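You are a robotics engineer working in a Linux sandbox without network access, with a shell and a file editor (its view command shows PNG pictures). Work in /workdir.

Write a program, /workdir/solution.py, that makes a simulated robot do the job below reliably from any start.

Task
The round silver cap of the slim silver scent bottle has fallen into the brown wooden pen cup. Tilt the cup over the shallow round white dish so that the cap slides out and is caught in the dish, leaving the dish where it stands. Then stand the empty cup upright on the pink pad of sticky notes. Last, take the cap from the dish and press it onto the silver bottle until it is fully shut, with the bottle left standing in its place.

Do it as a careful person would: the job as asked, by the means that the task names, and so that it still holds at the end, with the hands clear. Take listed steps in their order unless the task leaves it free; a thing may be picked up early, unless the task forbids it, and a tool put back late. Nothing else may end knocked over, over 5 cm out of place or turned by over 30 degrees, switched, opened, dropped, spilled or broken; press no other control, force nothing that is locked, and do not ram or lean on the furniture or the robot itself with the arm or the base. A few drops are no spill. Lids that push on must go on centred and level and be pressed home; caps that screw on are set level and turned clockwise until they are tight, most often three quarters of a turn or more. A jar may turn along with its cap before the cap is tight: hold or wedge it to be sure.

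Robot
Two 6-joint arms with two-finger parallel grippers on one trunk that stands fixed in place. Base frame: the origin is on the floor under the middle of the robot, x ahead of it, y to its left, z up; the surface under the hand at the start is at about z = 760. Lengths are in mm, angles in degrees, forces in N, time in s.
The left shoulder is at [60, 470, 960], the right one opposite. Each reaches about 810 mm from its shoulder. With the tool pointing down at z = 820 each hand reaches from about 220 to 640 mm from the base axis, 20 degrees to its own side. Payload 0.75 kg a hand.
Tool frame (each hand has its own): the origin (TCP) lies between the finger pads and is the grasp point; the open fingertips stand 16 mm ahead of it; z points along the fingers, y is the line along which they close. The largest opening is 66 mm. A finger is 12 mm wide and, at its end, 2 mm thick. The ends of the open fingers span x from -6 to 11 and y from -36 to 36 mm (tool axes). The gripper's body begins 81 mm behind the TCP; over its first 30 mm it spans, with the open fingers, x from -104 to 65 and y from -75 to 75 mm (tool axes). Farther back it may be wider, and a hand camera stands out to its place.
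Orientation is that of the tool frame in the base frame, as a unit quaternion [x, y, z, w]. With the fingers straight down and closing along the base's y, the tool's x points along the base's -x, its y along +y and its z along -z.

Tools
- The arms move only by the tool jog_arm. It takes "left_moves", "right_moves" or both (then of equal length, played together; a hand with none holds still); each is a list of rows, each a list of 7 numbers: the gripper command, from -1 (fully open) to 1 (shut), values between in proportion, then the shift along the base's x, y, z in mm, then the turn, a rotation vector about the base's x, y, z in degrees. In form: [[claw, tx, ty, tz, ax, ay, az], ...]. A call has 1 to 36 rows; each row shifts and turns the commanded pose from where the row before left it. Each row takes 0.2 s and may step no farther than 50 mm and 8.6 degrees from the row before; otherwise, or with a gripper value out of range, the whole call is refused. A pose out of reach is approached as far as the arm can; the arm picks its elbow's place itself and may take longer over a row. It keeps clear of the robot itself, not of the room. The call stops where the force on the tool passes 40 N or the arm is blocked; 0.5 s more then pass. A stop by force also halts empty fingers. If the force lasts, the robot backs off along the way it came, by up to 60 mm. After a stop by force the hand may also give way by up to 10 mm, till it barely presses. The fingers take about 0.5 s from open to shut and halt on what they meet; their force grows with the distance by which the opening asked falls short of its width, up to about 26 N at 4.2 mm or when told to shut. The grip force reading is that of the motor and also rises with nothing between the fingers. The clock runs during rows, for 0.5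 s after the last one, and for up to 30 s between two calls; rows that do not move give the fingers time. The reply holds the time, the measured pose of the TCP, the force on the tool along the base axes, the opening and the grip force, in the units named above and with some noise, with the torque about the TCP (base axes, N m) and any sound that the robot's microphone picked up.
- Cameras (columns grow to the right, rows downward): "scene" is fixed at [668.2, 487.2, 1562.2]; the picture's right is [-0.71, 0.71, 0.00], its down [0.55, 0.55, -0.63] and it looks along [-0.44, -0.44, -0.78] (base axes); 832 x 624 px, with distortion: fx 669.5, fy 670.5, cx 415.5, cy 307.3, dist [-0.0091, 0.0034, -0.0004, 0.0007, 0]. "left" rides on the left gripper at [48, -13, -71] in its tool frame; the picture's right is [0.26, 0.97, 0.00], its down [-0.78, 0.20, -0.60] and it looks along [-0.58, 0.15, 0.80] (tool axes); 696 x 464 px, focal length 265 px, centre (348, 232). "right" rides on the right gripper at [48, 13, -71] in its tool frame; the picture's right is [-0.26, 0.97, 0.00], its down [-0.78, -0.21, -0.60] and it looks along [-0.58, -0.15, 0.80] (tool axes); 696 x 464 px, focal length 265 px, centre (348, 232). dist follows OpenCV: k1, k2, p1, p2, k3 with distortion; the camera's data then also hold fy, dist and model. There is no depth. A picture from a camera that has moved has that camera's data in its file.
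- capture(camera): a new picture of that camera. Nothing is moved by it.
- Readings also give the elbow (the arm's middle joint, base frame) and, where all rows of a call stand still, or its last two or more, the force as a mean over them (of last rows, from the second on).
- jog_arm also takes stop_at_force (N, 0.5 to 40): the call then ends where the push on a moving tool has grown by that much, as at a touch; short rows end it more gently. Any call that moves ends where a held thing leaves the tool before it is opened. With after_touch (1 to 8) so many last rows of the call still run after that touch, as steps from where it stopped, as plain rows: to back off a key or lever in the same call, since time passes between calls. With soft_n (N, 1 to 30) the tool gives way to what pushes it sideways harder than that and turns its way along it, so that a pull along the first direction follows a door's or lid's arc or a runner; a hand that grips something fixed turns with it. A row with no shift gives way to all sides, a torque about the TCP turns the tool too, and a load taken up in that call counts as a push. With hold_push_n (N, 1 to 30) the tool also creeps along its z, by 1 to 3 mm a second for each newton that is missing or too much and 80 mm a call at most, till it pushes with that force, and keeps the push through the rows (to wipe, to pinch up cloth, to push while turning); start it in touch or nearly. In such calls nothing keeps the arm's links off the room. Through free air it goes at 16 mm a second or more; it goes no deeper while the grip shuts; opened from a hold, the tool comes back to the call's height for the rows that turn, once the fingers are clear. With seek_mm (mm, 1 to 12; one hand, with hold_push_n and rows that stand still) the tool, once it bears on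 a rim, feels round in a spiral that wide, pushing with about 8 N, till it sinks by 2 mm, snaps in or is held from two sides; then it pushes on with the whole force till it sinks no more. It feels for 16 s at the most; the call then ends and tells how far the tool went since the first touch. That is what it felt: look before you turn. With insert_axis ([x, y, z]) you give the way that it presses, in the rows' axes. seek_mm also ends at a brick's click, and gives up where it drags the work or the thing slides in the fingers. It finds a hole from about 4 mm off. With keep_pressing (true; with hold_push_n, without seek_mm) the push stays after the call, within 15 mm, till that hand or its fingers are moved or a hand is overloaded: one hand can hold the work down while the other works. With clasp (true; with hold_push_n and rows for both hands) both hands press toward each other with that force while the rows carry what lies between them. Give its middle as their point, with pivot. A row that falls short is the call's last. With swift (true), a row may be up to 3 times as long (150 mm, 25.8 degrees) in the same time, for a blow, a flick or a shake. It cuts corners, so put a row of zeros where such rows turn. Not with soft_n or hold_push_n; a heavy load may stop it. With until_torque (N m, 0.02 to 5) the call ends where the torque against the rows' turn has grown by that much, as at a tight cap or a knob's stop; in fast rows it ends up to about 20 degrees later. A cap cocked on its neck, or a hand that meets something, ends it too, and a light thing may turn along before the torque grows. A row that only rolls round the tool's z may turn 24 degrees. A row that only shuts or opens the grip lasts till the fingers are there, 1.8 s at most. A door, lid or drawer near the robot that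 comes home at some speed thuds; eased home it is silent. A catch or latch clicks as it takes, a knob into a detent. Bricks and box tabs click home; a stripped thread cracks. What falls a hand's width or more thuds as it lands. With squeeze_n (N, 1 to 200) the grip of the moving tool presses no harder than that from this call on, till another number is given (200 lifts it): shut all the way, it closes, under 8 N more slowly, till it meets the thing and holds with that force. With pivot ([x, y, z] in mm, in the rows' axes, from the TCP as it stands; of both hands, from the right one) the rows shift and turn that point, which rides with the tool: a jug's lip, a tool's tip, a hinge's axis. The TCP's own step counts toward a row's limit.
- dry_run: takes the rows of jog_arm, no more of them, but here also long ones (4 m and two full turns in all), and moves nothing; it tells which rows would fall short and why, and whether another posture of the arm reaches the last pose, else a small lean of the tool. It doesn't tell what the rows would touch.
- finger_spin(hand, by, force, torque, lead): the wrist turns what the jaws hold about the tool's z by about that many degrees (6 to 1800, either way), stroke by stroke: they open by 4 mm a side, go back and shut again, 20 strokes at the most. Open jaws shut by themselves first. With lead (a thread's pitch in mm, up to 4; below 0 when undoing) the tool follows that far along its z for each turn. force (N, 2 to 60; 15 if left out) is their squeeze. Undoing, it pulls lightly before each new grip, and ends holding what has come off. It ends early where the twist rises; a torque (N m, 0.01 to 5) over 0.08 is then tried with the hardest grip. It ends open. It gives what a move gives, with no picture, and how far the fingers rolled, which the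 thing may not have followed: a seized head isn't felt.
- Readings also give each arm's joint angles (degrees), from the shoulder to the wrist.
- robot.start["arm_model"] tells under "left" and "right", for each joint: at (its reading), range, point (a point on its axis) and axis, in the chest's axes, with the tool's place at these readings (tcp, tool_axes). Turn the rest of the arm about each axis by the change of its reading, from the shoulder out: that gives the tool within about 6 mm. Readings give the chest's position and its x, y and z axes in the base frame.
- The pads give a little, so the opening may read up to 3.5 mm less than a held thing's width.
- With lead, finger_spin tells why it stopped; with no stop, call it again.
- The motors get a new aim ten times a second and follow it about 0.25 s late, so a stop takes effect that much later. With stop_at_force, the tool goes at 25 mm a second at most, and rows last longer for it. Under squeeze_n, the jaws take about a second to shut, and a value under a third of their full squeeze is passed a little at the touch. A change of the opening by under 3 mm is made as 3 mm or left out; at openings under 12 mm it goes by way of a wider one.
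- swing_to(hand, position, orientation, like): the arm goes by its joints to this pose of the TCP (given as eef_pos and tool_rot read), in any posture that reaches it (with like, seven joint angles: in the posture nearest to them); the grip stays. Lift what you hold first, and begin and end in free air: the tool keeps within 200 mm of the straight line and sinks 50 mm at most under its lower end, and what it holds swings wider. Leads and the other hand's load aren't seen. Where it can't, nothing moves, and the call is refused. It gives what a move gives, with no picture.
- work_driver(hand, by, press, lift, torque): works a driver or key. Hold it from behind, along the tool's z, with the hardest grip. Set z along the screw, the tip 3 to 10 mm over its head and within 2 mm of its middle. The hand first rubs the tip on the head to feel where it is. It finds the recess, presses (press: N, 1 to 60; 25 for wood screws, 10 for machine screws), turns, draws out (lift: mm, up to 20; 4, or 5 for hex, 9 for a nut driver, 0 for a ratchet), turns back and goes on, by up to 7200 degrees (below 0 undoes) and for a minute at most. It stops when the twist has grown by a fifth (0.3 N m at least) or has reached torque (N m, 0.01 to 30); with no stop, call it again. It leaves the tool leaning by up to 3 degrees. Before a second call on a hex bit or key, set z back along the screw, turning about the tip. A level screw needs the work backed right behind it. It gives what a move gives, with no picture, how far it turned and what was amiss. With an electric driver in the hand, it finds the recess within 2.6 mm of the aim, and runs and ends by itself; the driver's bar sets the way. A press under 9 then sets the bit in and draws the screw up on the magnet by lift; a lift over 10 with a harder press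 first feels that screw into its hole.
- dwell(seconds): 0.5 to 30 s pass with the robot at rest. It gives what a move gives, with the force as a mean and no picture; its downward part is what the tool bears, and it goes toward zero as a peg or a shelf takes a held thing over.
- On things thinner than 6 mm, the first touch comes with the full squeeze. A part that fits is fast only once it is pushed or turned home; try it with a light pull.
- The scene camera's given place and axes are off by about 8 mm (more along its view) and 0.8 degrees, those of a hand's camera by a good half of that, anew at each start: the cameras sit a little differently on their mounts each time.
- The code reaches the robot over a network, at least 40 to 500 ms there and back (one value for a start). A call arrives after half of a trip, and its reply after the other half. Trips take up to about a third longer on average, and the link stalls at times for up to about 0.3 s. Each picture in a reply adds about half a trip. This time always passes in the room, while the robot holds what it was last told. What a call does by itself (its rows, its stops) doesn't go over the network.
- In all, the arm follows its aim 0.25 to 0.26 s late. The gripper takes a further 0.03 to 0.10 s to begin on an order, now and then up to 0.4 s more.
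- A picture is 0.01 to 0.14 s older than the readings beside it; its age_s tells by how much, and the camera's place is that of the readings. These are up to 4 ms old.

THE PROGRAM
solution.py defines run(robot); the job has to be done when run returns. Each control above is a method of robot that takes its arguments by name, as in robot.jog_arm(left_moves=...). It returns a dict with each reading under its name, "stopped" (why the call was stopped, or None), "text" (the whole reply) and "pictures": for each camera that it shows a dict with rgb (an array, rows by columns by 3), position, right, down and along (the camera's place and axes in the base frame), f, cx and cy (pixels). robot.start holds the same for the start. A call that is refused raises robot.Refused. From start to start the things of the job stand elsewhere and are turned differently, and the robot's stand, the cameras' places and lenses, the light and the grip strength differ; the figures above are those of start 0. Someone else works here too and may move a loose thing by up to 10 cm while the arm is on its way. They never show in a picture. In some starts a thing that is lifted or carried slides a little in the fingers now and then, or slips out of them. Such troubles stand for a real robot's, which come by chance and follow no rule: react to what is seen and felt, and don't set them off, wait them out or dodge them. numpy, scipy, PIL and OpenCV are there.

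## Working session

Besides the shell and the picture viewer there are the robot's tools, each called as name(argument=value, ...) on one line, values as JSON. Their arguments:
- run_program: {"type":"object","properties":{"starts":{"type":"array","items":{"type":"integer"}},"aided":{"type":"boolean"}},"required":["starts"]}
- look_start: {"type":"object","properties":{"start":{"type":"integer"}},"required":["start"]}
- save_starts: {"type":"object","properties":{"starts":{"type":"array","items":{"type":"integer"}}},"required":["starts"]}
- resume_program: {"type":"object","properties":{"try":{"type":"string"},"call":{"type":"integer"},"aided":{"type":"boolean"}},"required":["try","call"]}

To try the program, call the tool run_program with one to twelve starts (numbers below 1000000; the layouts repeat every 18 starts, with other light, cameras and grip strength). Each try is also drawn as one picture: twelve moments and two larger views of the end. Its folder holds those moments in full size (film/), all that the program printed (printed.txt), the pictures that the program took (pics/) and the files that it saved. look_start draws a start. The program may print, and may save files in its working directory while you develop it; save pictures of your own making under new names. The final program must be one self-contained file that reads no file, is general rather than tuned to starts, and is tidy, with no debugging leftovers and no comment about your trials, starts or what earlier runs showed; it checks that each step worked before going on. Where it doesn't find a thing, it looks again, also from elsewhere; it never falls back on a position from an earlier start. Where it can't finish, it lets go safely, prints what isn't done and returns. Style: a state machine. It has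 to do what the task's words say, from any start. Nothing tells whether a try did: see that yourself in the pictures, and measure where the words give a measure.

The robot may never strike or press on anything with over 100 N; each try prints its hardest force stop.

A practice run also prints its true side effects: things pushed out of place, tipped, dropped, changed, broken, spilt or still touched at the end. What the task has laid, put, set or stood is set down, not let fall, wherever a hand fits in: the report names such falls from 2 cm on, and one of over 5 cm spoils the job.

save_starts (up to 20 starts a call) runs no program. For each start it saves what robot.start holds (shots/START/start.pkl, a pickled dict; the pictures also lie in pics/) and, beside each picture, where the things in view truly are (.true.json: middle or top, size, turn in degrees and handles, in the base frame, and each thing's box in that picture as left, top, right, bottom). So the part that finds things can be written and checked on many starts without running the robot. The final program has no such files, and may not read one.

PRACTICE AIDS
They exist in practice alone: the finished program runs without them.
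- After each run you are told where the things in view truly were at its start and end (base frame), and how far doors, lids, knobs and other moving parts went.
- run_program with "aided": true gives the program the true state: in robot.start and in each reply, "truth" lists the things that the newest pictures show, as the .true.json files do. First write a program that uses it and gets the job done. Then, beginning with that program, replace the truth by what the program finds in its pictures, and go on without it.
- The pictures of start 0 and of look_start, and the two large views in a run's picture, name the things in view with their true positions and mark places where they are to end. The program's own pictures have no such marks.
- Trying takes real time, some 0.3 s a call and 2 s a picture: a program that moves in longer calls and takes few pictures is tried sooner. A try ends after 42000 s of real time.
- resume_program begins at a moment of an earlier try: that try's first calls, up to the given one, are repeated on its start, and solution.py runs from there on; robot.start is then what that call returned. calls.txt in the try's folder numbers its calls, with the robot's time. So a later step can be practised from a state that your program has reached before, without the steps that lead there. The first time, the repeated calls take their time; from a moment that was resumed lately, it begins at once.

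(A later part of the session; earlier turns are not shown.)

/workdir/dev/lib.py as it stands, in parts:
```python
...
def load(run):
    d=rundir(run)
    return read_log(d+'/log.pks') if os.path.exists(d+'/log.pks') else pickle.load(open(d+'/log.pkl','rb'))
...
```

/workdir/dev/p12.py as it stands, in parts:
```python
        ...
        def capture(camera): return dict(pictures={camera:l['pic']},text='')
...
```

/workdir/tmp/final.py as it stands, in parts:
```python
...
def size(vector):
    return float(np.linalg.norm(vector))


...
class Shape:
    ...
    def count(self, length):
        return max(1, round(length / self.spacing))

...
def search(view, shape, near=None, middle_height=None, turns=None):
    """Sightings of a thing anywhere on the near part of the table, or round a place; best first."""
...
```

run_program(starts=[700,703,709,701], aided=true)

```text
start 700: the program ran to its end; ended at 401 s after 196 calls; force stops 0; side effects: none; picture: runs/088_start700/film.png
truly, at the start (base frame, mm): wooden pen cup middle [341.0, 176.0, 812.0], turned -26.0 degrees; trinket dish middle [355.0, 47.0, 772.0], turned -10.0 degrees; sticky notes middle [302.0, 380.0, 765.0], turned 169.0 degrees; silver scent bottle middle [420.0, -135.0, 819.0], turned 121.0 degrees; silver bottle cap middle [341.0, 176.0, 787.0], turned -26.0 degrees; mobile phone middle [525.0, 475.0, 765.0], turned 76.0 degrees; mug middle [595.0, -280.0, 807.0], turned -80.0 degrees; mug middle [665.0, -180.0, 807.0], turned -125.0 degrees; creased handkerchief middle [668.0, 147.0, 777.0], its own corners [[526.0, 285.0, 778.0], [528.0, 26.0, 780.0], [793.0, 20.0, 777.0], [791.0, 279.0, 781.0]], 100% lying open; teaspoon middle [490.0, -320.0, 767.0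], turned -78.0 degrees; table ironing board middle [665.0, 150.0, 768.0], turned -90.0 degrees
truly, at the end (base frame, mm): wooden pen cup middle [304.0, 371.0, 822.0], turned -39.0 degrees; trinket dish middle [355.0, 47.0, 772.0], turned -10.0 degrees; sticky notes middle [302.0, 380.0, 765.0], turned 169.0 degrees; silver scent bottle middle [415.0, -136.0, 819.0], turned 124.0 degrees; silver bottle cap middle [415.0, -136.0, 886.0], turned -164.0 degrees; mobile phone middle [525.0, 475.0, 765.0], turned 76.0 degrees; teaspoon middle [490.0, -320.0, 767.0], turned -78.0 degrees
truly, parts that move: dial turns from 0 (shut) to 355 (open) degrees: 0 at the start, 0 to 0 on the way, 0 at the end; kettle lid turns from 0 (shut) to 82 (open) degrees: -0 at the start, -0 to -0 on the way, -0 at the end; kettle switch turns from 0 (shut) to 14 (open) degrees: 0 at the start, 0 to 0 on the way, 0 at the end; spray bottle trigger turns from 0 (shut) to 20 (open) degrees: -0 at the start, -0 to -0 on the way, -0 at the end; desk fan vanes turns from 0 (shut) to 180 (open) degrees: 0 at the start, 0 to 0 on the way, 0 at the end
+++

start 703: the program ran to its end; ended at 332 s after 147 calls; force stops 0; side effects: none; picture: runs/088_start703/film.png
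truly, at the start (base frame, mm): wooden pen cup middle [376.0, 305.0, 812.0], turned 68.0 degrees; trinket dish middle [344.0, 154.0, 772.0], turned 90.0 degrees; sticky notes middle [368.0, 562.0, 765.0], turned 72.0 degrees; silver scent bottle middle [363.0, -66.0, 819.0], turned -52.0 degrees; spray bottle trigger middle [664.0, -474.0, 985.0], turned to -0.0 degrees (shut 0.0, open 20.0); sponge middle [540.0, -510.0, 776.0]; lid middle [670.0, -360.0, 970.0], turned -90.0 degrees; spray bottle middle [670.0, -510.0, 895.0], turned -80.0 degrees; water bottle middle [670.0, -360.0, 866.0], turned -90.0 degrees; teaspoon middle [490.0, -220.0, 767.0], turned -78.0 degrees; lid middle [705.0, -250.0, 913.0], turned 35.0 degrees; silver bottle cap middle [376.0, 305.0, 787.0], turned 68.0 degrees; mug middle [595.0, -180.0, 807.0], turned -80.0 degrees; desk fan vanes middle [825.0, -431.0, 1025.0], turned to 0.0 degrees (shut 0.0, open 180.0); coffee jar middle [705.0, -250.0, 841.0], turned 35.0 degrees
truly, at the end (base frame, mm): wooden pen cup middle [368.0, 557.0, 822.0], turned 76.0 degrees; trinket dish middle [344.0, 154.0, 772.0], turned 90.0 degrees; sticky notes middle [368.0, 562.0, 765.0], turned 72.0 degrees; silver scent bottle middle [363.0, -66.0, 819.0], turned -51.0 degrees; sponge middle [540.0, -510.0, 776.0]; mobile phone middle [525.0, 575.0, 765.0], turned 76.0 degrees
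truly, parts that move: spray bottle trigger turns from 0 (shut) to 20 (open) degrees: -0 at the start, -0 to -0 on the way, -0 at the end; desk fan vanes turns from 0 (shut) to 180 (open) degrees: 0 at the start, 0 to 0 on the way, 0 at the end; iron heat dial turns from 0 (shut) to 270 (open) degrees: 0 at the start, 0 to 0 on the way, 0 at the end; dial turns from 0 (shut) to 355 (open) degrees: 0 at the start, 0 to 0 on the way, 0 at the end; kettle switch turns from 0 (shut) to 14 (open) degrees: 0 at the start, 0 to 0 on the way, 0 at the end
+++

start 709: the program ran to its end; ended at 282 s after 161 calls; force stops 0; side effects: none; picture: runs/088_start709/film.png
truly, at the start (base frame, mm): wooden pen cup middle [330.0, 295.0, 812.0], turned 45.0 degrees; trinket dish middle [375.0, 143.0, 772.0], turned -117.0 degrees; sticky notes middle [361.0, 501.0, 765.0], turned 121.0 degrees; silver scent bottle middle [456.0, -53.0, 819.0], turned 171.0 degrees; spray bottle trigger middle [664.0, -474.0, 985.0], turned to -0.0 degrees (shut 0.0, open 20.0); sponge middle [540.0, -510.0, 776.0]; lid middle [670.0, -360.0, 970.0], turned -90.0 degrees; spray bottle middle [670.0, -510.0, 895.0], turned -80.0 degrees; water bottle middle [670.0, -360.0, 866.0], turned -90.0 degrees; teaspoon middle [490.0, -220.0, 767.0], turned -78.0 degrees; mobile phone middle [525.0, 575.0, 765.0], turned 76.0 degrees; lid middle [705.0, -250.0, 913.0], turned 35.0 degrees; power bank middle [515.0, 675.0, 771.0], turned 108.0 degrees; grey lead plug middle [641.0, 538.0, 763.0], turned 113.0 degrees; desk fan vanes middle [825.0, -431.0, 1025.0], turned to 0.0 degrees (shut 0.0, open 180.0); mug middle [595.0, -180.0, 807.0], turned -80.0 degrees
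truly, at the end (base frame, mm): wooden pen cup middle [365.0, 494.0, 822.0], turned 64.0 degrees; trinket dish middle [375.0, 143.0, 772.0], turned -117.0 degrees; sticky notes middle [361.0, 501.0, 765.0], turned 121.0 degrees; silver scent bottle middle [455.0, -53.0, 819.0], turned 172.0 degrees; mobile phone middle [525.0, 575.0, 765.0], turned 76.0 degrees; sponge middle [540.0, -510.0, 776.0]
truly, parts that move: spray bottle trigger turns from 0 (shut) to 20 (open) degrees: -0 at the start, -0 to -0 on the way, -0 at the end; desk fan vanes turns from 0 (shut) to 180 (open) degrees: 0 at the start, 0 to 0 on the way, 0 at the end; dial turns from 0 (shut) to 355 (open) degrees: 0 at the start, 0 to 0 on the way, 0 at the end; iron heat dial turns from 0 (shut) to 270 (open) degrees: 0 at the start, 0 to 0 on the way, 0 at the end; kitchen scale tare button slides from 0 (shut) to 2 (open) mm: -0 at the start, -0 to -0 on the way, -0 at the end; kettle switch turns from 0 (shut) to 14 (open) degrees: 0 at the start, 0 to 0 on the way, 0 at the end
+++

start 701: the program ran to its end; ended at 450 s after 204 calls; force stops 0; side effects: none; picture: runs/088_start701/film.png
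truly, at the start (base frame, mm): wooden pen cup middle [397.0, 133.0, 812.0], turned -86.0 degrees; trinket dish middle [472.0, -9.0, 772.0], turned -107.0 degrees; sticky notes middle [457.0, 238.0, 765.0], turned -90.0 degrees; silver scent bottle middle [420.0, -122.0, 819.0], turned 131.0 degrees; silver bottle cap middle [397.0, 133.0, 787.0], turned -86.0 degrees; mobile phone middle [575.0, 425.0, 765.0], turned 76.0 degrees; mug middle [645.0, -330.0, 807.0], turned -80.0 degrees
truly, at the end (base frame, mm): wooden pen cup middle [460.0, 233.0, 822.0], turned -35.0 degrees; trinket dish middle [472.0, -10.0, 772.0], turned -107.0 degrees; sticky notes middle [457.0, 238.0, 765.0], turned -90.0 degrees; silver scent bottle middle [420.0, -122.0, 819.0], turned 131.0 degrees; silver bottle cap middle [420.0, -122.0, 886.0], turned -44.0 degrees
truly, parts that move: dial turns from 0 (shut) to 355 (open) degrees: 0 at the start, 0 to 0 on the way, 0 at the end; kettle switch turns from 0 (shut) to 14 (open) degrees: 0 at the start, 0 to 0 on the way, 0 at the end; kettle lid turns from 0 (shut) to 82 (open) degrees: -0 at the start, -0 to -0 on the way, -0 at the end
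+++
```

```bash
cd /workdir; cat > solution.py <<'E'
def run(robot):
    s=robot.start
    print(*[s.get('right_'+k) for k in('eef_pos','force','joint angles','gripper_width')])
    r=robot.capture(camera='right')
    print([(t['name'][-4:],t['centre'],t.get('tilt')) for t in r['truth'] if t['name'] in('trinket dish','silver bottle cap')])
E
```

```text
(no output)
```

resume_program(try="087_start700", call=129, aided=true)

```text
start 700: the program ran to its end; ended at 358 s after 1 calls; force stops 0; side effects: chrome scent/cap tipped; picture: runs/089_start700/film.png
truly, at the start (base frame, mm): wooden pen cup middle [341.0, 176.0, 812.0], turned -26.0 degrees; trinket dish middle [355.0, 47.0, 772.0], turned -10.0 degrees; sticky notes middle [302.0, 380.0, 765.0], turned 169.0 degrees; silver scent bottle middle [420.0, -135.0, 819.0], turned 121.0 degrees; silver bottle cap middle [341.0, 176.0, 787.0], turned -26.0 degrees; mobile phone middle [525.0, 475.0, 765.0], turned 76.0 degrees; mug middle [595.0, -280.0, 807.0], turned -80.0 degrees; mug middle [665.0, -180.0, 807.0], turned -125.0 degrees; creased handkerchief middle [668.0, 147.0, 777.0], its own corners [[526.0, 285.0, 778.0], [528.0, 26.0, 780.0], [793.0, 20.0, 777.0], [791.0, 279.0, 781.0]], 100% lying open; teaspoon middle [490.0, -320.0, 767.0], turned -78.0 degrees; table ironing board middle [665.0, 150.0, 768.0], turned -90.0 degrees
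truly, at the end (base frame, mm): wooden pen cup middle [305.0, 370.0, 822.0], turned -24.0 degrees; trinket dish middle [351.0, 50.0, 772.0], turned -12.0 degrees; sticky notes middle [302.0, 380.0, 765.0], turned 169.0 degrees; silver scent bottle middle [420.0, -135.0, 819.0], turned 121.0 degrees; silver bottle cap middle [356.0, 48.0, 780.0], turned -8.0 degrees; table ironing board middle [665.0, 150.0, 768.0], turned -90.0 degrees; creased handkerchief middle [668.0, 147.0, 777.0], its own corners [[526.0, 285.0, 778.0], [528.0, 26.0, 780.0], [793.0, 20.0, 777.0], [791.0, 279.0, 781.0]], 100% lying open; mug middle [665.0, -180.0, 807.0], turned -125.0 degrees; mug middle [595.0, -280.0, 807.0], turned -80.0 degrees; teaspoon middle [490.0, -320.0, 767.0], turned -78.0 degrees; power bank middle [515.0, 575.0, 771.0], turned 108.0 degrees; mobile phone middle [525.0, 475.0, 765.0], turned 76.0 degrees
truly, parts that move: iron heat dial turns from 0 (shut) to 270 (open) degrees: 0 at the start, 0 to 0 on the way, 0 at the end; dial turns from 0 (shut) to 355 (open) degrees: 0 at the start, 0 to 0 on the way, 0 at the end; kettle switch turns from 0 (shut) to 14 (open) degrees: 0 at the start, 0 to 0 on the way, 0 at the end
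[353.3, 34.2, 787.1] [-1.1, -1.2, -8.1] [58.1, 49.4, 0.0, 66.2, 6.4, 51.3, 154.3] 42.2
[('dish', [351.0, 50.0, 772.0], 0), (' cap', [356.0, 48.0, 780.0], 90)]
```

resume_program(try="087_start700", call=131, aided=true)

```text
start 700: the program ran to its end; ended at 359 s after 1 calls; force stops 0; side effects: chrome scent/cap tipped; trinket dish is still touched; picture: runs/090_start700/film.png
truly, at the start (base frame, mm): wooden pen cup middle [341.0, 176.0, 812.0], turned -26.0 degrees; trinket dish middle [355.0, 47.0, 772.0], turned -10.0 degrees; sticky notes middle [302.0, 380.0, 765.0], turned 169.0 degrees; silver scent bottle middle [420.0, -135.0, 819.0], turned 121.0 degrees; silver bottle cap middle [341.0, 176.0, 787.0], turned -26.0 degrees; mobile phone middle [525.0, 475.0, 765.0], turned 76.0 degrees; mug middle [595.0, -280.0, 807.0], turned -80.0 degrees; mug middle [665.0, -180.0, 807.0], turned -125.0 degrees; creased handkerchief middle [668.0, 147.0, 777.0], its own corners [[526.0, 285.0, 778.0], [528.0, 26.0, 780.0], [793.0, 20.0, 777.0], [791.0, 279.0, 781.0]], 100% lying open; teaspoon middle [490.0, -320.0, 767.0], turned -78.0 degrees; table ironing board middle [665.0, 150.0, 768.0], turned -90.0 degrees
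truly, at the end (base frame, mm): wooden pen cup middle [305.0, 370.0, 822.0], turned -24.0 degrees; trinket dish middle [351.0, 50.0, 772.0], turned -11.0 degrees; sticky notes middle [302.0, 380.0, 765.0], turned 169.0 degrees; silver scent bottle middle [420.0, -135.0, 819.0], turned 121.0 degrees; silver bottle cap middle [356.0, 49.0, 780.0], turned -7.0 degrees; table ironing board middle [665.0, 150.0, 768.0], turned -90.0 degrees; creased handkerchief middle [668.0, 147.0, 777.0], its own corners [[526.0, 285.0, 778.0], [528.0, 26.0, 780.0], [793.0, 20.0, 777.0], [791.0, 279.0, 781.0]], 100% lying open; mug middle [665.0, -180.0, 807.0], turned -125.0 degrees; mug middle [595.0, -280.0, 807.0], turned -80.0 degrees; teaspoon middle [490.0, -320.0, 767.0], turned -78.0 degrees; power bank middle [515.0, 575.0, 771.0], turned 108.0 degrees; mobile phone middle [525.0, 475.0, 765.0], turned 76.0 degrees
[354.5, 36.7, 781.7] [12.3, 18.6, -2.6] [58.0, 49.3, 0.0, 67.9, 7.2, 47.6, 154.4] 42.2
[('dish', [351.0, 50.0, 772.0], 0), (' cap', [356.0, 49.0, 780.0], 90)]
```

resume_program(try="087_start700", call=133, aided=true)

```text
start 700: the program ran to its end; ended at 362 s after 1 calls; force stops 0; side effects: chrome scent/cap tipped; trinket dish is still touched; picture: runs/091_start700/film.png
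truly, at the start (base frame, mm): wooden pen cup middle [341.0, 176.0, 812.0], turned -26.0 degrees; trinket dish middle [355.0, 47.0, 772.0], turned -10.0 degrees; sticky notes middle [302.0, 380.0, 765.0], turned 169.0 degrees; silver scent bottle middle [420.0, -135.0, 819.0], turned 121.0 degrees; silver bottle cap middle [341.0, 176.0, 787.0], turned -26.0 degrees; mobile phone middle [525.0, 475.0, 765.0], turned 76.0 degrees; mug middle [595.0, -280.0, 807.0], turned -80.0 degrees; mug middle [665.0, -180.0, 807.0], turned -125.0 degrees; creased handkerchief middle [668.0, 147.0, 777.0], its own corners [[526.0, 285.0, 778.0], [528.0, 26.0, 780.0], [793.0, 20.0, 777.0], [791.0, 279.0, 781.0]], 100% lying open; teaspoon middle [490.0, -320.0, 767.0], turned -78.0 degrees; table ironing board middle [665.0, 150.0, 768.0], turned -90.0 degrees
truly, at the end (base frame, mm): wooden pen cup middle [305.0, 370.0, 822.0], turned -24.0 degrees; trinket dish middle [351.0, 50.0, 772.0], turned -11.0 degrees; sticky notes middle [302.0, 380.0, 765.0], turned 169.0 degrees; silver scent bottle middle [420.0, -135.0, 819.0], turned 121.0 degrees; silver bottle cap middle [356.0, 49.0, 780.0], turned -7.0 degrees; table ironing board middle [665.0, 150.0, 768.0], turned -90.0 degrees; creased handkerchief middle [668.0, 147.0, 777.0], its own corners [[526.0, 285.0, 778.0], [528.0, 26.0, 780.0], [793.0, 20.0, 777.0], [791.0, 279.0, 781.0]], 100% lying open; mug middle [665.0, -180.0, 807.0], turned -125.0 degrees; mug middle [595.0, -280.0, 807.0], turned -80.0 degrees; teaspoon middle [490.0, -320.0, 767.0], turned -78.0 degrees; power bank middle [515.0, 575.0, 771.0], turned 108.0 degrees; mobile phone middle [525.0, 475.0, 765.0], turned 76.0 degrees
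[354.4, 36.9, 781.3] [11.6, 17.3, -0.5] [58.0, 48.8, 0.0, 69.1, 7.5, 46.1, 153.7] 41.8
[('dish', [351.0, 50.0, 772.0], 0), (' cap', [356.0, 49.0, 780.0], 90)]
```

resume_program(try="087_start700", call=139, aided=true)

```text
start 700: the program ran to its end; ended at 368 s after 1 calls; force stops 0; side effects: chrome scent/cap tipped; trinket dish is still touched; picture: runs/092_start700/film.png
truly, at the start (base frame, mm): wooden pen cup middle [341.0, 176.0, 812.0], turned -26.0 degrees; trinket dish middle [355.0, 47.0, 772.0], turned -10.0 degrees; sticky notes middle [302.0, 380.0, 765.0], turned 169.0 degrees; silver scent bottle middle [420.0, -135.0, 819.0], turned 121.0 degrees; silver bottle cap middle [341.0, 176.0, 787.0], turned -26.0 degrees; mobile phone middle [525.0, 475.0, 765.0], turned 76.0 degrees; mug middle [595.0, -280.0, 807.0], turned -80.0 degrees; mug middle [665.0, -180.0, 807.0], turned -125.0 degrees; creased handkerchief middle [668.0, 147.0, 777.0], its own corners [[526.0, 285.0, 778.0], [528.0, 26.0, 780.0], [793.0, 20.0, 777.0], [791.0, 279.0, 781.0]], 100% lying open; teaspoon middle [490.0, -320.0, 767.0], turned -78.0 degrees; table ironing board middle [665.0, 150.0, 768.0], turned -90.0 degrees
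truly, at the end (base frame, mm): wooden pen cup middle [305.0, 370.0, 822.0], turned -24.0 degrees; trinket dish middle [351.0, 51.0, 772.0], turned -11.0 degrees; sticky notes middle [302.0, 380.0, 765.0], turned 169.0 degrees; silver scent bottle middle [420.0, -135.0, 819.0], turned 121.0 degrees; silver bottle cap middle [356.0, 49.0, 780.0], turned -7.0 degrees; table ironing board middle [665.0, 150.0, 768.0], turned -90.0 degrees; creased handkerchief middle [668.0, 147.0, 777.0], its own corners [[526.0, 285.0, 778.0], [528.0, 26.0, 780.0], [793.0, 20.0, 777.0], [791.0, 279.0, 781.0]], 100% lying open; mug middle [665.0, -180.0, 807.0], turned -125.0 degrees; mug middle [595.0, -280.0, 807.0], turned -80.0 degrees; teaspoon middle [490.0, -320.0, 767.0], turned -78.0 degrees; power bank middle [515.0, 575.0, 771.0], turned 108.0 degrees; mobile phone middle [525.0, 475.0, 765.0], turned 76.0 degrees
[354.9, 37.1, 781.1] [6.3, 6.8, 18.1] [58.0, 49.0, 0.0, 68.8, 7.2, 46.3, 154.2] 41.4
[('dish', [351.0, 51.0, 772.0], 0), (' cap', [356.0, 49.0, 780.0], 90)]
```

resume_program(try="087_start700", call=140, aided=true)

```text
start 700: the program ran to its end; ended at 370 s after 1 calls; force stops 0; side effects: chrome scent/cap tipped; chrome scent/cap is still touched; trinket dish is still touched; picture: runs/093_start700/film.png
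truly, at the start (base frame, mm): wooden pen cup middle [341.0, 176.0, 812.0], turned -26.0 degrees; trinket dish middle [355.0, 47.0, 772.0], turned -10.0 degrees; sticky notes middle [302.0, 380.0, 765.0], turned 169.0 degrees; silver scent bottle middle [420.0, -135.0, 819.0], turned 121.0 degrees; silver bottle cap middle [341.0, 176.0, 787.0], turned -26.0 degrees; mobile phone middle [525.0, 475.0, 765.0], turned 76.0 degrees; mug middle [595.0, -280.0, 807.0], turned -80.0 degrees; mug middle [665.0, -180.0, 807.0], turned -125.0 degrees; creased handkerchief middle [668.0, 147.0, 777.0], its own corners [[526.0, 285.0, 778.0], [528.0, 26.0, 780.0], [793.0, 20.0, 777.0], [791.0, 279.0, 781.0]], 100% lying open; teaspoon middle [490.0, -320.0, 767.0], turned -78.0 degrees; table ironing board middle [665.0, 150.0, 768.0], turned -90.0 degrees
truly, at the end (base frame, mm): wooden pen cup middle [305.0, 370.0, 822.0], turned -24.0 degrees; trinket dish middle [344.0, 53.0, 772.0], turned -11.0 degrees; sticky notes middle [302.0, 380.0, 765.0], turned 169.0 degrees; silver scent bottle middle [420.0, -135.0, 819.0], turned 121.0 degrees; silver bottle cap middle [357.0, 49.0, 780.0], turned -9.0 degrees; table ironing board middle [665.0, 150.0, 768.0], turned -90.0 degrees; creased handkerchief middle [668.0, 147.0, 777.0], its own corners [[526.0, 285.0, 778.0], [528.0, 26.0, 780.0], [793.0, 20.0, 777.0], [791.0, 279.0, 781.0]], 100% lying open; mug middle [665.0, -180.0, 807.0], turned -125.0 degrees; mug middle [595.0, -280.0, 807.0], turned -80.0 degrees; teaspoon middle [490.0, -320.0, 767.0], turned -78.0 degrees; power bank middle [515.0, 575.0, 771.0], turned 108.0 degrees; mobile phone middle [525.0, 475.0, 765.0], turned 76.0 degrees
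[355.9, 37.5, 781.1] [-4.4, -10.7, 11.8] [58.0, 49.0, 0.0, 68.8, 7.4, 45.9, 153.7] 23.6
[('dish', [344.0, 53.0, 772.0], 0), (' cap', [357.0, 49.0, 780.0], 90)]
```

```bash
cd /workdir; cp tmp/final.py solution.py; cd dev; cat > p17.py <<'E'
from lib import *
import re
def moves(d):
    out=[]
    with open(d+'/moves.pks','rb') as f:
        while True:
            try: out.append(pickle.load(f))
            except Exception: return out
if __name__=='__main__':
  D=[];B=[]
  for f in sorted(glob.glob('/workdir/runs/0[4-9]*_start*/dbg.txt')):
    d=os.path.dirname(f); t=open(f).read()
    if int(d.split('/')[-1][:3])<46 or t.count('Done:')<3 or not os.path.exists(d+'/moves.pks'): continue
    P=[np.array(eval(x)) for x in re.findall(r'moved .*dish (\[.*?\])',t)]; Q=[np.array(eval(x)) for x in re.findall(r'moved .*bottle (\[.*?\])',t)]
    if len(P)<2 or len(Q)<2 or re.search(r"moved \['",t): continue
    dd=size(P[-1]-P[0]); D.append(dd); B.append(size(Q[-1]-Q[0]))
    M=moves(d); info=[]
    for k,m in enumerate(M):
        if m['tag']=='take_cap' and m['name']=='jog_arm':
            h='left' if 'left_moves' in m['kw'] else 'right'
            if m['kw'][h+'_moves'][0][0]==1 and M[k-1]['kw'][h+'_moves'][0][0]<1:
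                j=k
                while M[j-1]['call']==M[j]['call']-1: j-=1
                info.append(f"n{k-j-1} z"+','.join('%.1f'%(M[i]['read'][h+'_eef_pos'][2]-M[k]['read'][h+'_eef_pos'][2]) for i in range(j-1,k))+" F"+','.join('%.0f'%M[i]['read'][h+'_force'][2] for i in range(j-1,k+1)))
    if dd>2.5 or any(int(i[1])>2 for i in info): print(d.split('/')[-1],'%.0f'%dd,*info,re.findall(r'purchase (\S+)',t),sep=' | ')
  print(len(D),np.sort(D).round()[::-1][:25]); print(np.sort(B).round()[::-1][:25])
E
python3 p17.py
```

```text
046_start200 | 2 | n4 z7.3,2.1,-1.7,-1.8,-1.9,-1.6 F4,5,4,2,4,3,2 | []
046_start207 | 1 | n5 z8.0,0.1,-1.6,-0.5,-1.3,-1.3,0.0 F2,4,5,3,3,1,3,4 | []
047_start215 | 4 | n1 z6.5,1.6,0.8 F4,5,9,5 | n1 z6.8,0.5,0.0 F3,4,4,4 | []
050_start304 | 3 | n1 z7.6,-0.7,0.0 F-9,5,4,5 | []
052_start310 | 3 | n3 z7.7,0.3,-0.6,0.0,0.0 F3,4,6,3,3,2 | ['7.60']
054_start320 | 1 | n0 z7.2,-0.2 F4,5,4 | n4 z7.1,2.0,-2.6,-2.6,-2.8,-1.5 F2,4,6,2,3,2,3 | ['7.02', '7.19']
054_start321 | 0 | n3 z6.1,0.2,-0.5,-0.1,0.0 F5,4,5,3,4,2 | n0 z7.4,0.2 F3,3,4 | ['4.77', '7.04']
054_start323 | 0 | n1 z6.8,0.0,-0.4 F4,3,4,3 | n4 z7.8,4.3,0.1,-1.4,-2.0,-0.6 F2,5,3,3,2,4,3 | ['6.76', '5.57']
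085_start610 | 3 | n0 z8.7,1.2 F5,6,6 | ['6.75']
085_start622 | 1 | n3 z6.9,1.2,-2.4,-2.3,0.0 F2,6,5,2,4,4 | ['7.13']
085_start693 | 0 | n5 z6.6,1.2,-2.8,-2.6,-2.9,-0.1,0.0 F3,5,4,4,3,3,4,4 | ['7.53']
086_start646 | 0 | n3 z6.6,1.4,-2.6,-2.4,-1.6 F4,4,4,4,3,3 | ['7.28']
088_start709 | 0 | n3 z8.2,2.6,-0.3,0.1,0.1 F4,5,5,4,1,2 | ['7.05']
78 [4. 3. 3. 3. 2. 2. 1. 1. 1. 1. 1. 1. 1. 1. 1. 1. 1. 1. 1. 1. 1. 1. 1. 1. 1.]
[8. 8. 5. 5. 5. 5. 4. 4. 4. 4. 3. 3. 3. 3. 3. 2. 2. 2. 2. 2. 2. 2. 2. 2. 1.]
```

```bash
cd /workdir; for s in 703 709; do python3 - <<E
L=[l.split() for l in open('runs/087_start$s/calls.txt') if l[0].isdigit()]
print($s,''.join((f" [{l[0]}:{float(l[1]):.0f}]" if l[3]=='capture' else l[3][0]) for l in L if 140<float(l[1])<310))
E
done
```

```text
703 jj [55:142]jjj [59:152]jsj [63:168]jj [66:177]j [68:181]j [70:184]jj [73:187]jjjjj [79:195]jsj [83:208]jsjj [88:226]j [90:237] [91:239]jjjjjjjj [100:250] [101:252]jjjj [106:257] [107:259]jjjjjjjjj [117:270]jjjj [122:277] [123:279]jjjsjjsjj
709 jsj [71:151]jj [74:174]j [76:178]j [78:180]j [80:181]jjj [84:186]jssj [89:199]jj [92:204]j [94:206]jjjjsj [101:218]jsj [105:229]jsj [109:241]jj [112:249]jj [115:253]jj [118:256]jj [121:258]jjjj [126:263]jsj [130:271]jj [133:286]jj [136:296] [137:297]jjjjj [143:303] [144:304]jjjjj [150:309] [151:310]
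```

```bash
cd /workdir; md5sum solution.py tmp/final.py; wc -l solution.py; ls src dev old | head -120; ls runs | tail -20
```

```text
e049a52ae9f6c53205617bdef7ae5540  solution.py
e049a52ae9f6c53205617bdef7ae5540  tmp/final.py
2405 solution.py
dev:
__pycache__
ba.py
boxpnp.py
build.py
e1.py
e10.py
e11.py
e12.py
e13.py
e14.py
e15.py
e16.py
e17.py
e18.py
e19.py
e2.py
e20.py
e21.py
e22.py
e23.py
e3.py
e30.py
e31.py
e32.py
e33.py
e4.py
e5.py
e6.py
e7.py
e8.py
e9.py
e90.py
e91.py
e92.py
e93.py
e94.py
ed.py
experiments.py
g1.py
g2.py
g3.py
g4.py
g5.py
g6.py
g7.py
geo.py
h.py
lib.py
m1.py
m2.py
m3.py
m4.py
mkcap.py
mkcup.py
mkset.py
mont.py
p1.py
p10.py
p11.py
p12.py
p13.py
p14.py
p15.py
p16.py
p17.py
p2.py
p3.py
p4.py
p5.py
p6.py
p7.py
p8.py
p9.py
parked.py
peek.py
rp.py
rq.py
rs.py
sm.py
spy.py
sq.py
stub.py
t1.py
t10.py
t11.py
t12.py
t13.py
t14.py
t15.py
t16.py
t17.py
t18.py
t19.py
t2.py
t20.py
t21.py
t22.py
t23.py
t24.py
t25.py
t26.py
t27.py
t28.py
t29.py
t3.py
t30.py
t31.py
t32.py
t33.py
t34.py
t35.py
t36.py
t37.py
t38.py
t4.py
t40.py
t41.py
t42.py
t43.py
087_start701
087_start702
087_start703
087_start704
087_start705
087_start706
087_start707
087_start708
087_start709
087_start710
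087_start711
088_start700
088_start701
088_start703
088_start709
089_start700
090_start700
091_start700
092_start700
093_start700
```

```bash
cd /workdir; grep -n "^class \|^def \|    def " solution.py
```

```text
25:def turn(vector):
29:def turn_vector(rotation):
33:def about_y(angle):
38:def about_z(angle):
43:def aim(heading, pitch, roll=0.0):
48:def pose(place=(0, 0, 0), axes=None):
56:def inverse(frame):
60:def carry(frame, points):
64:def shifted(frame, shift):
68:def turned(frame, rotation, pivot):
72:def difference(start, end):
77:def size(vector):
81:def unit(vector):
85:def wrap(angle, period=360.0):
89:def heading_of(vector):
93:def angle_between(a, b):
97:def align(a, b):
105:def line_points(start, end, count):
110:def ring_points(radius, height, count, phase=0.0):
116:def joined(parts):
120:class Shape:
123:    def __init__(self, profile, spacing):
131:    def count(self, length):
134:    def wall(self, heights):
138:    def distance(self, points):
146:class Prism(Shape):
149:    def __init__(self, profile, spacing, sides, rim):
155:    def outline(self, eye):
169:class Lathe(Shape):
172:    def __init__(self, profile, spacing, creases, sparse_below=0.0):
176:    def wall(self, heights):
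179:    def outline(self, eye):
202:class Bowl(Shape):
205:    def __init__(self, profile, spacing, floor):
209:    def surface(self, radii):
212:    def distance(self, points):
218:    def outline(self, eye):
226:class Fingers:
230:    def __init__(self, opening):
243:    def outline(self, eye):
260:class View:
263:    def __init__(self, picture, camera=None):
281:    def white(self):
289:    def glitter(self):
297:    def wood(self):
304:    def eye(self):
307:    def depths(self, points):
310:    def pixels(self, points):
322:    def ray(self, pixel):
325:    def at_height(self, pixel, height):
329:    def region(self, points, stride=1):
335:    def hide(self, points, margin=3):
339:    def with_nothing_hidden(self):
344:    def shows(self, pixels):
349:    def glitter_at(self, grid, unseen):
354:    def field(self, blur):
363:    def outline(self, shape, frame):
374:    def nearest_edges(self, pixels, normals, reach):
391:    def agreement(self, shape, frame, blur=0):
401:def doubled(normals):
405:def sweep(view, shape, seeds, reach, keep, blur=1.5):
431:class Prior:
435:    def __init__(self, frame, place, tilt, pivot=None):
439:    def centre(self, shape, frame):
442:    def misfit(self, shape, frame):
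448:def refine(views, shape, frame, prior, reaches=(5, 4, 3, 2, 2, 1.5)):
480:class Setback(Exception):
484:def block(xs, ys, zs, spacing=20.0):
489:def straight(start, end, pace=15.0):
497:def blend(start, end, pace=2.5):
503:class Chain:
510:    def __init__(self, name):
518:    def links(self, posture):
527:    def forward(self, posture):
530:    def postures(self, frame, spare=0.0):
547:    def leeway(self, posture):
550:    def posture(self, frame, near, spare=0.0):
553:    def trace(self, frames, start, spare=0.0):
563:    def balls(self, posture):
571:    def radial(self, point):
575:class Arm(Chain):
580:    def __init__(self, rig, name):
585:    def reading(self, name):
589:    def tool(self):
593:    def held(self):
597:    def opening(self):
601:    def joints(self):
606:    def parts(self):
614:    def in_band(self, lead):
617:    def send(self, rows, **options):
621:    def drive(self, path, **options):
635:    def swing(self, posture):
643:    def run(self, path):
659:    def swing_along(self, path, first, end):
666:    def is_bent(self, before, after):
669:    def line(self, frame, pace=15.0):
675:    def move(self, frame, pace=15.0, within=None):
683:    def lower(self, frame):
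690:    def settle(self, frame, within):
697:    def nudge(self, shift, spin):
710:    def brace(self, frame):
715:    def creep(self, shift, spin=(0, 0, 0)):
720:    def command(self, posture):
729:    def grip(self, opening, **options):
733:    def look(self):
741:    def calibrate(self):
752:class Rig:
755:    def __init__(self, robot):
759:    def other(self, arm):
762:    def ask(self, control, **arguments):
770:    def call(self, control, **arguments):
775:    def heard(self, sound):
778:    def picture(self, camera):
784:def finger_corners(opening):
794:class Load:
797:    def __init__(self, shape, frame, fit=math.inf):
803:    def differs(self, other):
809:class Room:
815:    def __init__(self, things, back, balls=()):
819:    def gaps(self, points, skip=()):
830:    def margins(self, arm, path, opening=66.0, load=None, touching=()):
835:        def placed(points):
848:    def clearance(self, *arguments, **options):
852:def raised(arm, posture, lift):
863:def route(arm, room, start, goal, opening=66.0, load=None, steepest=180.0):
897:class Move:
900:    def __init__(self, arm, path, spare, berth):
911:    def lead_into(self, following):
919:def feasible(arm, room, frames, opening, load=None, touching=(), least=0.0):
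936:def best_of(plans):
940:def cup_approach(grasp, axis=UP):
945:def cup_parting(arm, room, cup):
958:def cup_grasps(arm, room, cup):
971:def leaning(load, support, heading, lean):
978:def stood(load, foot, heading, lean):
984:def pad_top(pad):
988:def cup_stand(arm, room, load, foot, leans=STANDING_LEANS):
1007:def free_spots(room, near):
1015:def tipped(load, heading, pitch, side, tilt):
1026:def cup_pour(arm, room, load, dish):
1052:def overlook(arm, room, place, earlier=(), rolls=(0, -130, 130)):
1067:def lookout(arm, room, place):
1074:def cap_hold(heading, pitch, roll, depth=7.0):
1080:def cap_purchase(load):
1087:def cap_approach(grasp):
1091:def cap_grasps(arm, room, cap, pitch, roll, least=-0.5):
1106:def on_bottle(load, bottle, heading, height, lean=0.0):
1115:def cap_descent(arm, load, bottle, heading):
1123:def cap_hooking(load, bottle, heading):
1128:def cap_fitting(arm, room, load, bottle, shunned=()):
1145:def cap_holds(arm, room, bottle):
1151:def cap_plan(arm, room, cap, holds):
1162:def in_dish(axes, dish):
1166:def laid(load, dish, axes, axis):
1173:def handiness(arms, room, dish, bottle):
1189:def laying_ways(load, rest):
1201:def cap_laying(arm, room, load, dish, handy):
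1217:def cap_turning(arm, room, cap, dish, handy):
1230:def watch_post(arm, room, bottle, across):
1245:def over_cap(bottle, axes, height):
1251:def cap_press(arm, room, bottle):
1271:class Sighting:
1274:    def __init__(self, view, shape, frame):
1280:def standing(frame):
1286:def settled(cup):
1293:def colour_fits(view, shape, frame):
1306:def turns_of(shape, step=15):
1310:def search(view, shape, near=None, middle_height=None, turns=None):
1334:def on_work_area(place, margin=0.0):
1338:def seeds_near(view, shape, prior, place, lean=0.0):
1353:def track(view, shape, guess, place, tilt, pivot=None, kind=Sighting):
1367:def seek(view, shape, guess, place, tilt, pivot=None):
1377:def could_be_held(shape, frame):
1385:def cup_cover(view, frame):
1390:class HeldSighting(Sighting):
1394:    def __init__(self, view, shape, frame):
1404:def best_hold(view, shape, tool, seeds):
1414:def slid_seeds(view, tool, shape, guesses):
1422:def swung_cup_seeds(view, tool):
1430:def follow_load(arm, view):
1453:def resting(frame, dish):
1460:def at_rest(frame, dish):
1476:def reversed_cap(frame):
1480:def glitter_spot(view, dish, near, within):
1496:def cap_cover(view, frame):
1507:class GlitteringSighting(Sighting):
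1510:    def __init__(self, view, shape, frame):
1515:def search_cap(view, dish, spot):
1519:    def lowered(frame, depth=0.0):
1524:    def fitted(seed):
1542:class Layout:
1548:    def __init__(self, rig):
1553:    def __getitem__(self, shape):
1558:    def room(self, balls=(), but=None):
1564:    def room_for(self, arm):
1568:    def correct(self, shift):
1572:    def measured(self, shape, frame):
1576:    def miss(self, shape, trouble="is not where it was"):
1582:    def scene(self):
1591:    def find(self, views, shape, near=None):
1594:        def best(*how):
1610:    def find_by_hand(self, view, shape):
1623:    def recheck(self, view):
1637:    def strays(self, views, earlier):
1659:class Gauge:
1665:    def __init__(self, holder, bottle, heading, slack):
1671:    def foot(self):
1676:    def on_neck(self):
1679:    def target(self, height, lean=HOOKING_LEAN):
1682:    def within_reach(self):
1686:    def post(self, watcher):
1691:    def jump(self, bottle):
1694:    def sight(self, view, doubt):
1703:    def measure(self, doubt):
1720:    def across(self):
1725:    def cross_check(self, depth):
1750:class Job:
1758:    def __init__(self, robot):
1768:    def run(self):
1788:    def room(self):
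1791:    def travel(self, arm, goal):
1798:    def park(self, arm):
1802:    def set_off(self, plan, otherwise="there is no way to do it"):
1810:    def either_arm(self, planner, room=None):
1812:        def merit(plan):
1818:    def hand_views(self):
1821:    def anything_moved(self):
1824:    def take_hold(self, shape, held):
1833:    def pick_up(self, shape, held, lift):
1839:    def set_down(self, support, place, target, opening):
1864:    def begin(self):
1873:    def survey(self):
1898:    def cup_stuck_in_hand(self):
1909:    def next_step(self):
1932:    def cup_plan(self, cup):
1938:        def planner(arm, room):
1955:    def reach_cup(self):
1963:    def take_cup(self):
1981:    def reach_dish(self):
1987:    def pour(self):
1998:    def check_dish(self):
2014:    def dish_glitters(self, view):
2019:    def reach_pad(self):
2025:    def bring_cup(self, plan):
2032:    def leave_cup(self, cup):
2037:    def left_standing(self, view, cup, support):
2044:    def stand_cup(self):
2063:    def put_cup_down(self):
2092:    def look_for_cap(self, place, most):
2122:    def measure_dish(self, view):
2130:    def find_cap(self):
2136:    def search_table(self):
2156:    def reach_cap(self):
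2167:    def take_cap(self):
2189:    def put_cap_back(self):
2196:    def second_opinion(self, view, seen):
2203:    def handy_rests(self):
2210:    def lay_cap(self):
2223:    def reach_bottle(self):
2241:    def post_watcher(self):
2252:    def bring_cap_over(self):
2257:    def hook_cap(self):
2282:    def lift_cap_off(self):
2288:    def level_cap(self):
2307:    def reach_top(self):
2313:    def press_cap(self):
2344:    def finish(self):
2353:    def back_off(self, arm):
2366:    def recover(self):
2375:    def lower_load(self):
2393:    def let_go(self):
2404:def run(robot):
```

```bash
cd /workdir; sed -n 575,783p solution.py
```

```text
class Arm(Chain):
    """Moves an arm. Friction leaves each joint a dead band, so the commands lead the motion."""
    HALF_BAND = np.array([0.1, 1.22, 0.38, 0.1, 0.2, 0.1])
    STRAIGHT_WRIST = 8.0

    def __init__(self, rig, name):
        super().__init__(name)
        self.rig, self.claw, self.lead = rig, -1.0, np.zeros(6)
        self.mount, self.mount_fit, self.load = np.eye(4), 0.0, None

    def reading(self, name):
        return self.rig.readings[f"{self.name}_{name}"]

    @property
    def tool(self):
        return pose(self.reading("eef_pos"), Rotation.from_quat(self.reading("tool_rot")).as_matrix())

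    @property
    def held(self):
        return self.tool @ self.load.frame

    @property
    def opening(self):
        return self.reading("gripper_width")

    @property
    def joints(self):
        coarse = np.delete(np.array(self.reading("joint angles"), float), 2)
        fine = self.posture(self.tool, coarse, -30)
        return coarse if fine is None or np.abs(fine - coarse).max() > 4 else fine

    def parts(self):
        """Sets of points whose hulls cover the arm and what it holds."""
        elbow, wrist, tool = self.links(self.joints)
        cube = block(*[(-40, 40)] * 3, 80)
        limbs = [np.vstack([cube + a, cube + b]) for a, b in ((self.shoulder, elbow), (elbow, wrist))]
        hand = [*self.blocks, *Fingers(self.opening).wedges, *([self.load.points] if self.load else [])]
        return limbs + [carry(tool, points) for points in hand]

    def in_band(self, lead):
        return np.clip(lead, -self.HALF_BAND, self.HALF_BAND)

    def send(self, rows, **options):
        rows = [[float(value) for value in (self.claw, *row)] for row in rows]
        return self.rig.call("jog_arm", **{self.name + "_moves": rows}, **options)

    def drive(self, path, **options):
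        """Runs through postures that lie close together. Gives the reason if it was stopped."""
        here = self.joints
        frames = [self.forward(here + self.lead)]
        for before, after in zip([here, *path], path):
            self.lead = self.in_band(self.lead + 8 * (after - before))
            frames += straight(frames[-1], self.forward(after + self.lead), 30)
        rows = [np.concatenate(difference(a, b)) for a, b in zip(frames, frames[1:])]
        for first in range(0, len(rows), 36):
            stopped = self.send(rows[first:first + 36], **options)
            if stopped:
                return stopped
        return None

    def swing(self, posture):
        frame, lead = self.forward(posture), np.sign(posture - self.joints) * self.HALF_BAND
        stopped = self.rig.call("swing_to", hand=self.name, position=frame[:3, 3].tolist(),
                                orientation=Rotation.from_matrix(frame[:3, :3]).as_quat().tolist(),
                                like=np.insert(posture, 2, 0).tolist())
        self.lead = lead
        return stopped

    def run(self, path):
        """Follows a path of postures, and swings by the joints where the wrist is nearly straight."""
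        bent = [self.is_bent(before, after) for before, after in zip([self.joints, *path], path)]
        first = 0
        while first < len(path):
            end = next((k for k in range(first, len(path)) if bent[k] != bent[first]), len(path))
            if bent[first]:
                stopped = self.drive(path[first:end])
            else:
                end, stopped = self.swing_along(path, first, min(end, first + 10))
            if stopped:
                raise Setback(f"the {self.name} arm was stopped ({stopped})")
            if size(self.tool[:3, 3] - self.forward(path[end - 1])[:3, 3]) > 45:
                raise Setback(f"the {self.name} arm fell short of its aim")
            first = end

    def swing_along(self, path, first, end):
        """Swings to the posture before end, or to an earlier one if that is refused."""
        for other in range(end, first, -1):
            with contextlib.suppress(Setback):
                return other, self.swing(path[other - 1])
        return end, self.drive(path[first:end])

    def is_bent(self, before, after):
        return before[4] * after[4] > 0 and min(abs(before[4]), abs(after[4])) > self.STRAIGHT_WRIST

    def line(self, frame, pace=15.0):
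        path = self.trace(straight(self.tool, frame, pace), self.joints, -4)
        if path is None:
            raise Setback(f"the {self.name} arm cannot make a straight move")
        return path

    def move(self, frame, pace=15.0, within=None):
        """Goes straight to a pose; with within, it then corrects until it is that near."""
        stopped = self.drive(self.line(frame, pace))
        if stopped:
            raise Setback(f"the {self.name} arm was stopped ({stopped})")
        if within:
            self.settle(frame, within)

    def lower(self, frame):
        """Goes slowly towards a pose, and stops at a touch. Friction may hold it up early, so it tries again."""
        for force in (13, 16, 20):
            self.drive(self.line(frame, 3), stop_at_force=force)
            if self.tool[2, 3] < frame[2, 3] + 5:
                return

    def settle(self, frame, within):
        for _ in range(8):
            shift, spin = difference(self.tool, frame)
            if size(shift) < within and size(spin) < 1.2 + within / 2:
                return
            self.nudge(0.85 * shift, 0.85 * spin)

    def nudge(self, shift, spin):
        """A small step that puts place before turn, and spares the sticky shoulder if it can."""
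        here = self.joints
        start, weights = self.forward(here), np.array([1, 1, 1, 0.7, 0.7, 0.7])
        slopes = np.array([np.concatenate(difference(start, self.forward(here + step))) * 100 * weights
                           for step in np.eye(6) / 100]).T
        for damping in (0.05, 1e4):
            step = np.linalg.solve(slopes.T @ slopes + np.diag([0.05, damping, 0.05, 0.05, 0.05, 0.05]),
                                   slopes.T @ (np.r_[shift, spin] * weights))
            if abs(step[1]) > 0.3:
                break
        self.command(here + step + self.in_band(self.lead + 8 * step))

    def brace(self, frame):
        """Takes up the dead bands on the side of a coming move to a pose."""
        here = self.joints
        self.command(here + 0.9 * self.in_band(8 * (self.line(frame)[-1] - here)))

    def creep(self, shift, spin=(0, 0, 0)):
        """A small step of the command as it stands."""
        tool = self.tool
        self.command(self.line(shifted(turned(tool, turn(spin), tool[:3, 3]), shift))[-1] + self.lead)

    def command(self, posture):
        """Sets the joints' commands near where they are, and notes how far the joints lag behind."""
        frames = [self.forward(self.joints + self.lead)]
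        frames += straight(frames[0], self.forward(posture), 30)
        stopped = self.send([np.concatenate(difference(a, b)) for a, b in zip(frames, frames[1:])])
        self.lead = self.in_band(posture - self.joints)
        if stopped:
            raise Setback(f"the {self.name} arm was stopped in a small step")

    def grip(self, opening, **options):
        self.claw = 1 - opening / 33
        self.send([np.zeros(6)] * 3, **options)

    def look(self):
        view = View(self.rig.picture(self.name))
        tool = self.tool
        view.camera = tool @ self.mount @ inverse(tool) @ view.camera
        for wedge in Fingers(self.opening).wedges:
            view.hide(carry(tool, wedge))
        return view

    def calibrate(self):
        """Finds how the camera sits on its mount from where it shows the fingers, and keeps the best result."""
        view, tool, fingers = View(self.rig.picture(self.name)), self.tool, Fingers(self.opening)
        seeds = [shifted(tool, depth * unit(tool[:3, 3] - view.eye)) for depth in range(-30, 31, 2)]
        fits = [refine([view], fingers, seed, Prior(tool, 5, 0.5)) for seed in sweep(view, fingers, seeds, 70, 6)]
        for frame in fits:
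            fit = view.agreement(fingers, frame)[0]
            if fit > self.mount_fit:
                self.mount, self.mount_fit = inverse(frame) @ tool, fit


class Rig:
    """The robot and its latest readings."""

    def __init__(self, robot):
        self.robot, self.readings, self.sounds = robot, robot.start, []
        self.arms = [Arm(self, "left"), Arm(self, "right")]

    def other(self, arm):
        return self.arms[arm is self.arms[0]]

    def ask(self, control, **arguments):
        try:
            reply = getattr(self.robot, control)(**arguments)
        except self.robot.Refused as refusal:
            raise Setback(f"{control} was refused ({refusal})") from refusal
        self.sounds += re.findall(r"heard: *(.*)", reply["text"])
        return reply

    def call(self, control, **arguments):
        """Moves the robot. Gives the reason if it was stopped."""
        self.readings = self.ask(control, **arguments)
        return self.readings["stopped"]

    def heard(self, sound):
        return any(sound in each for each in self.sounds)

    def picture(self, camera):
        return self.ask("capture", camera=camera)["pictures"][camera]


# ---------------------------------------------------------------- keeping clear
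```

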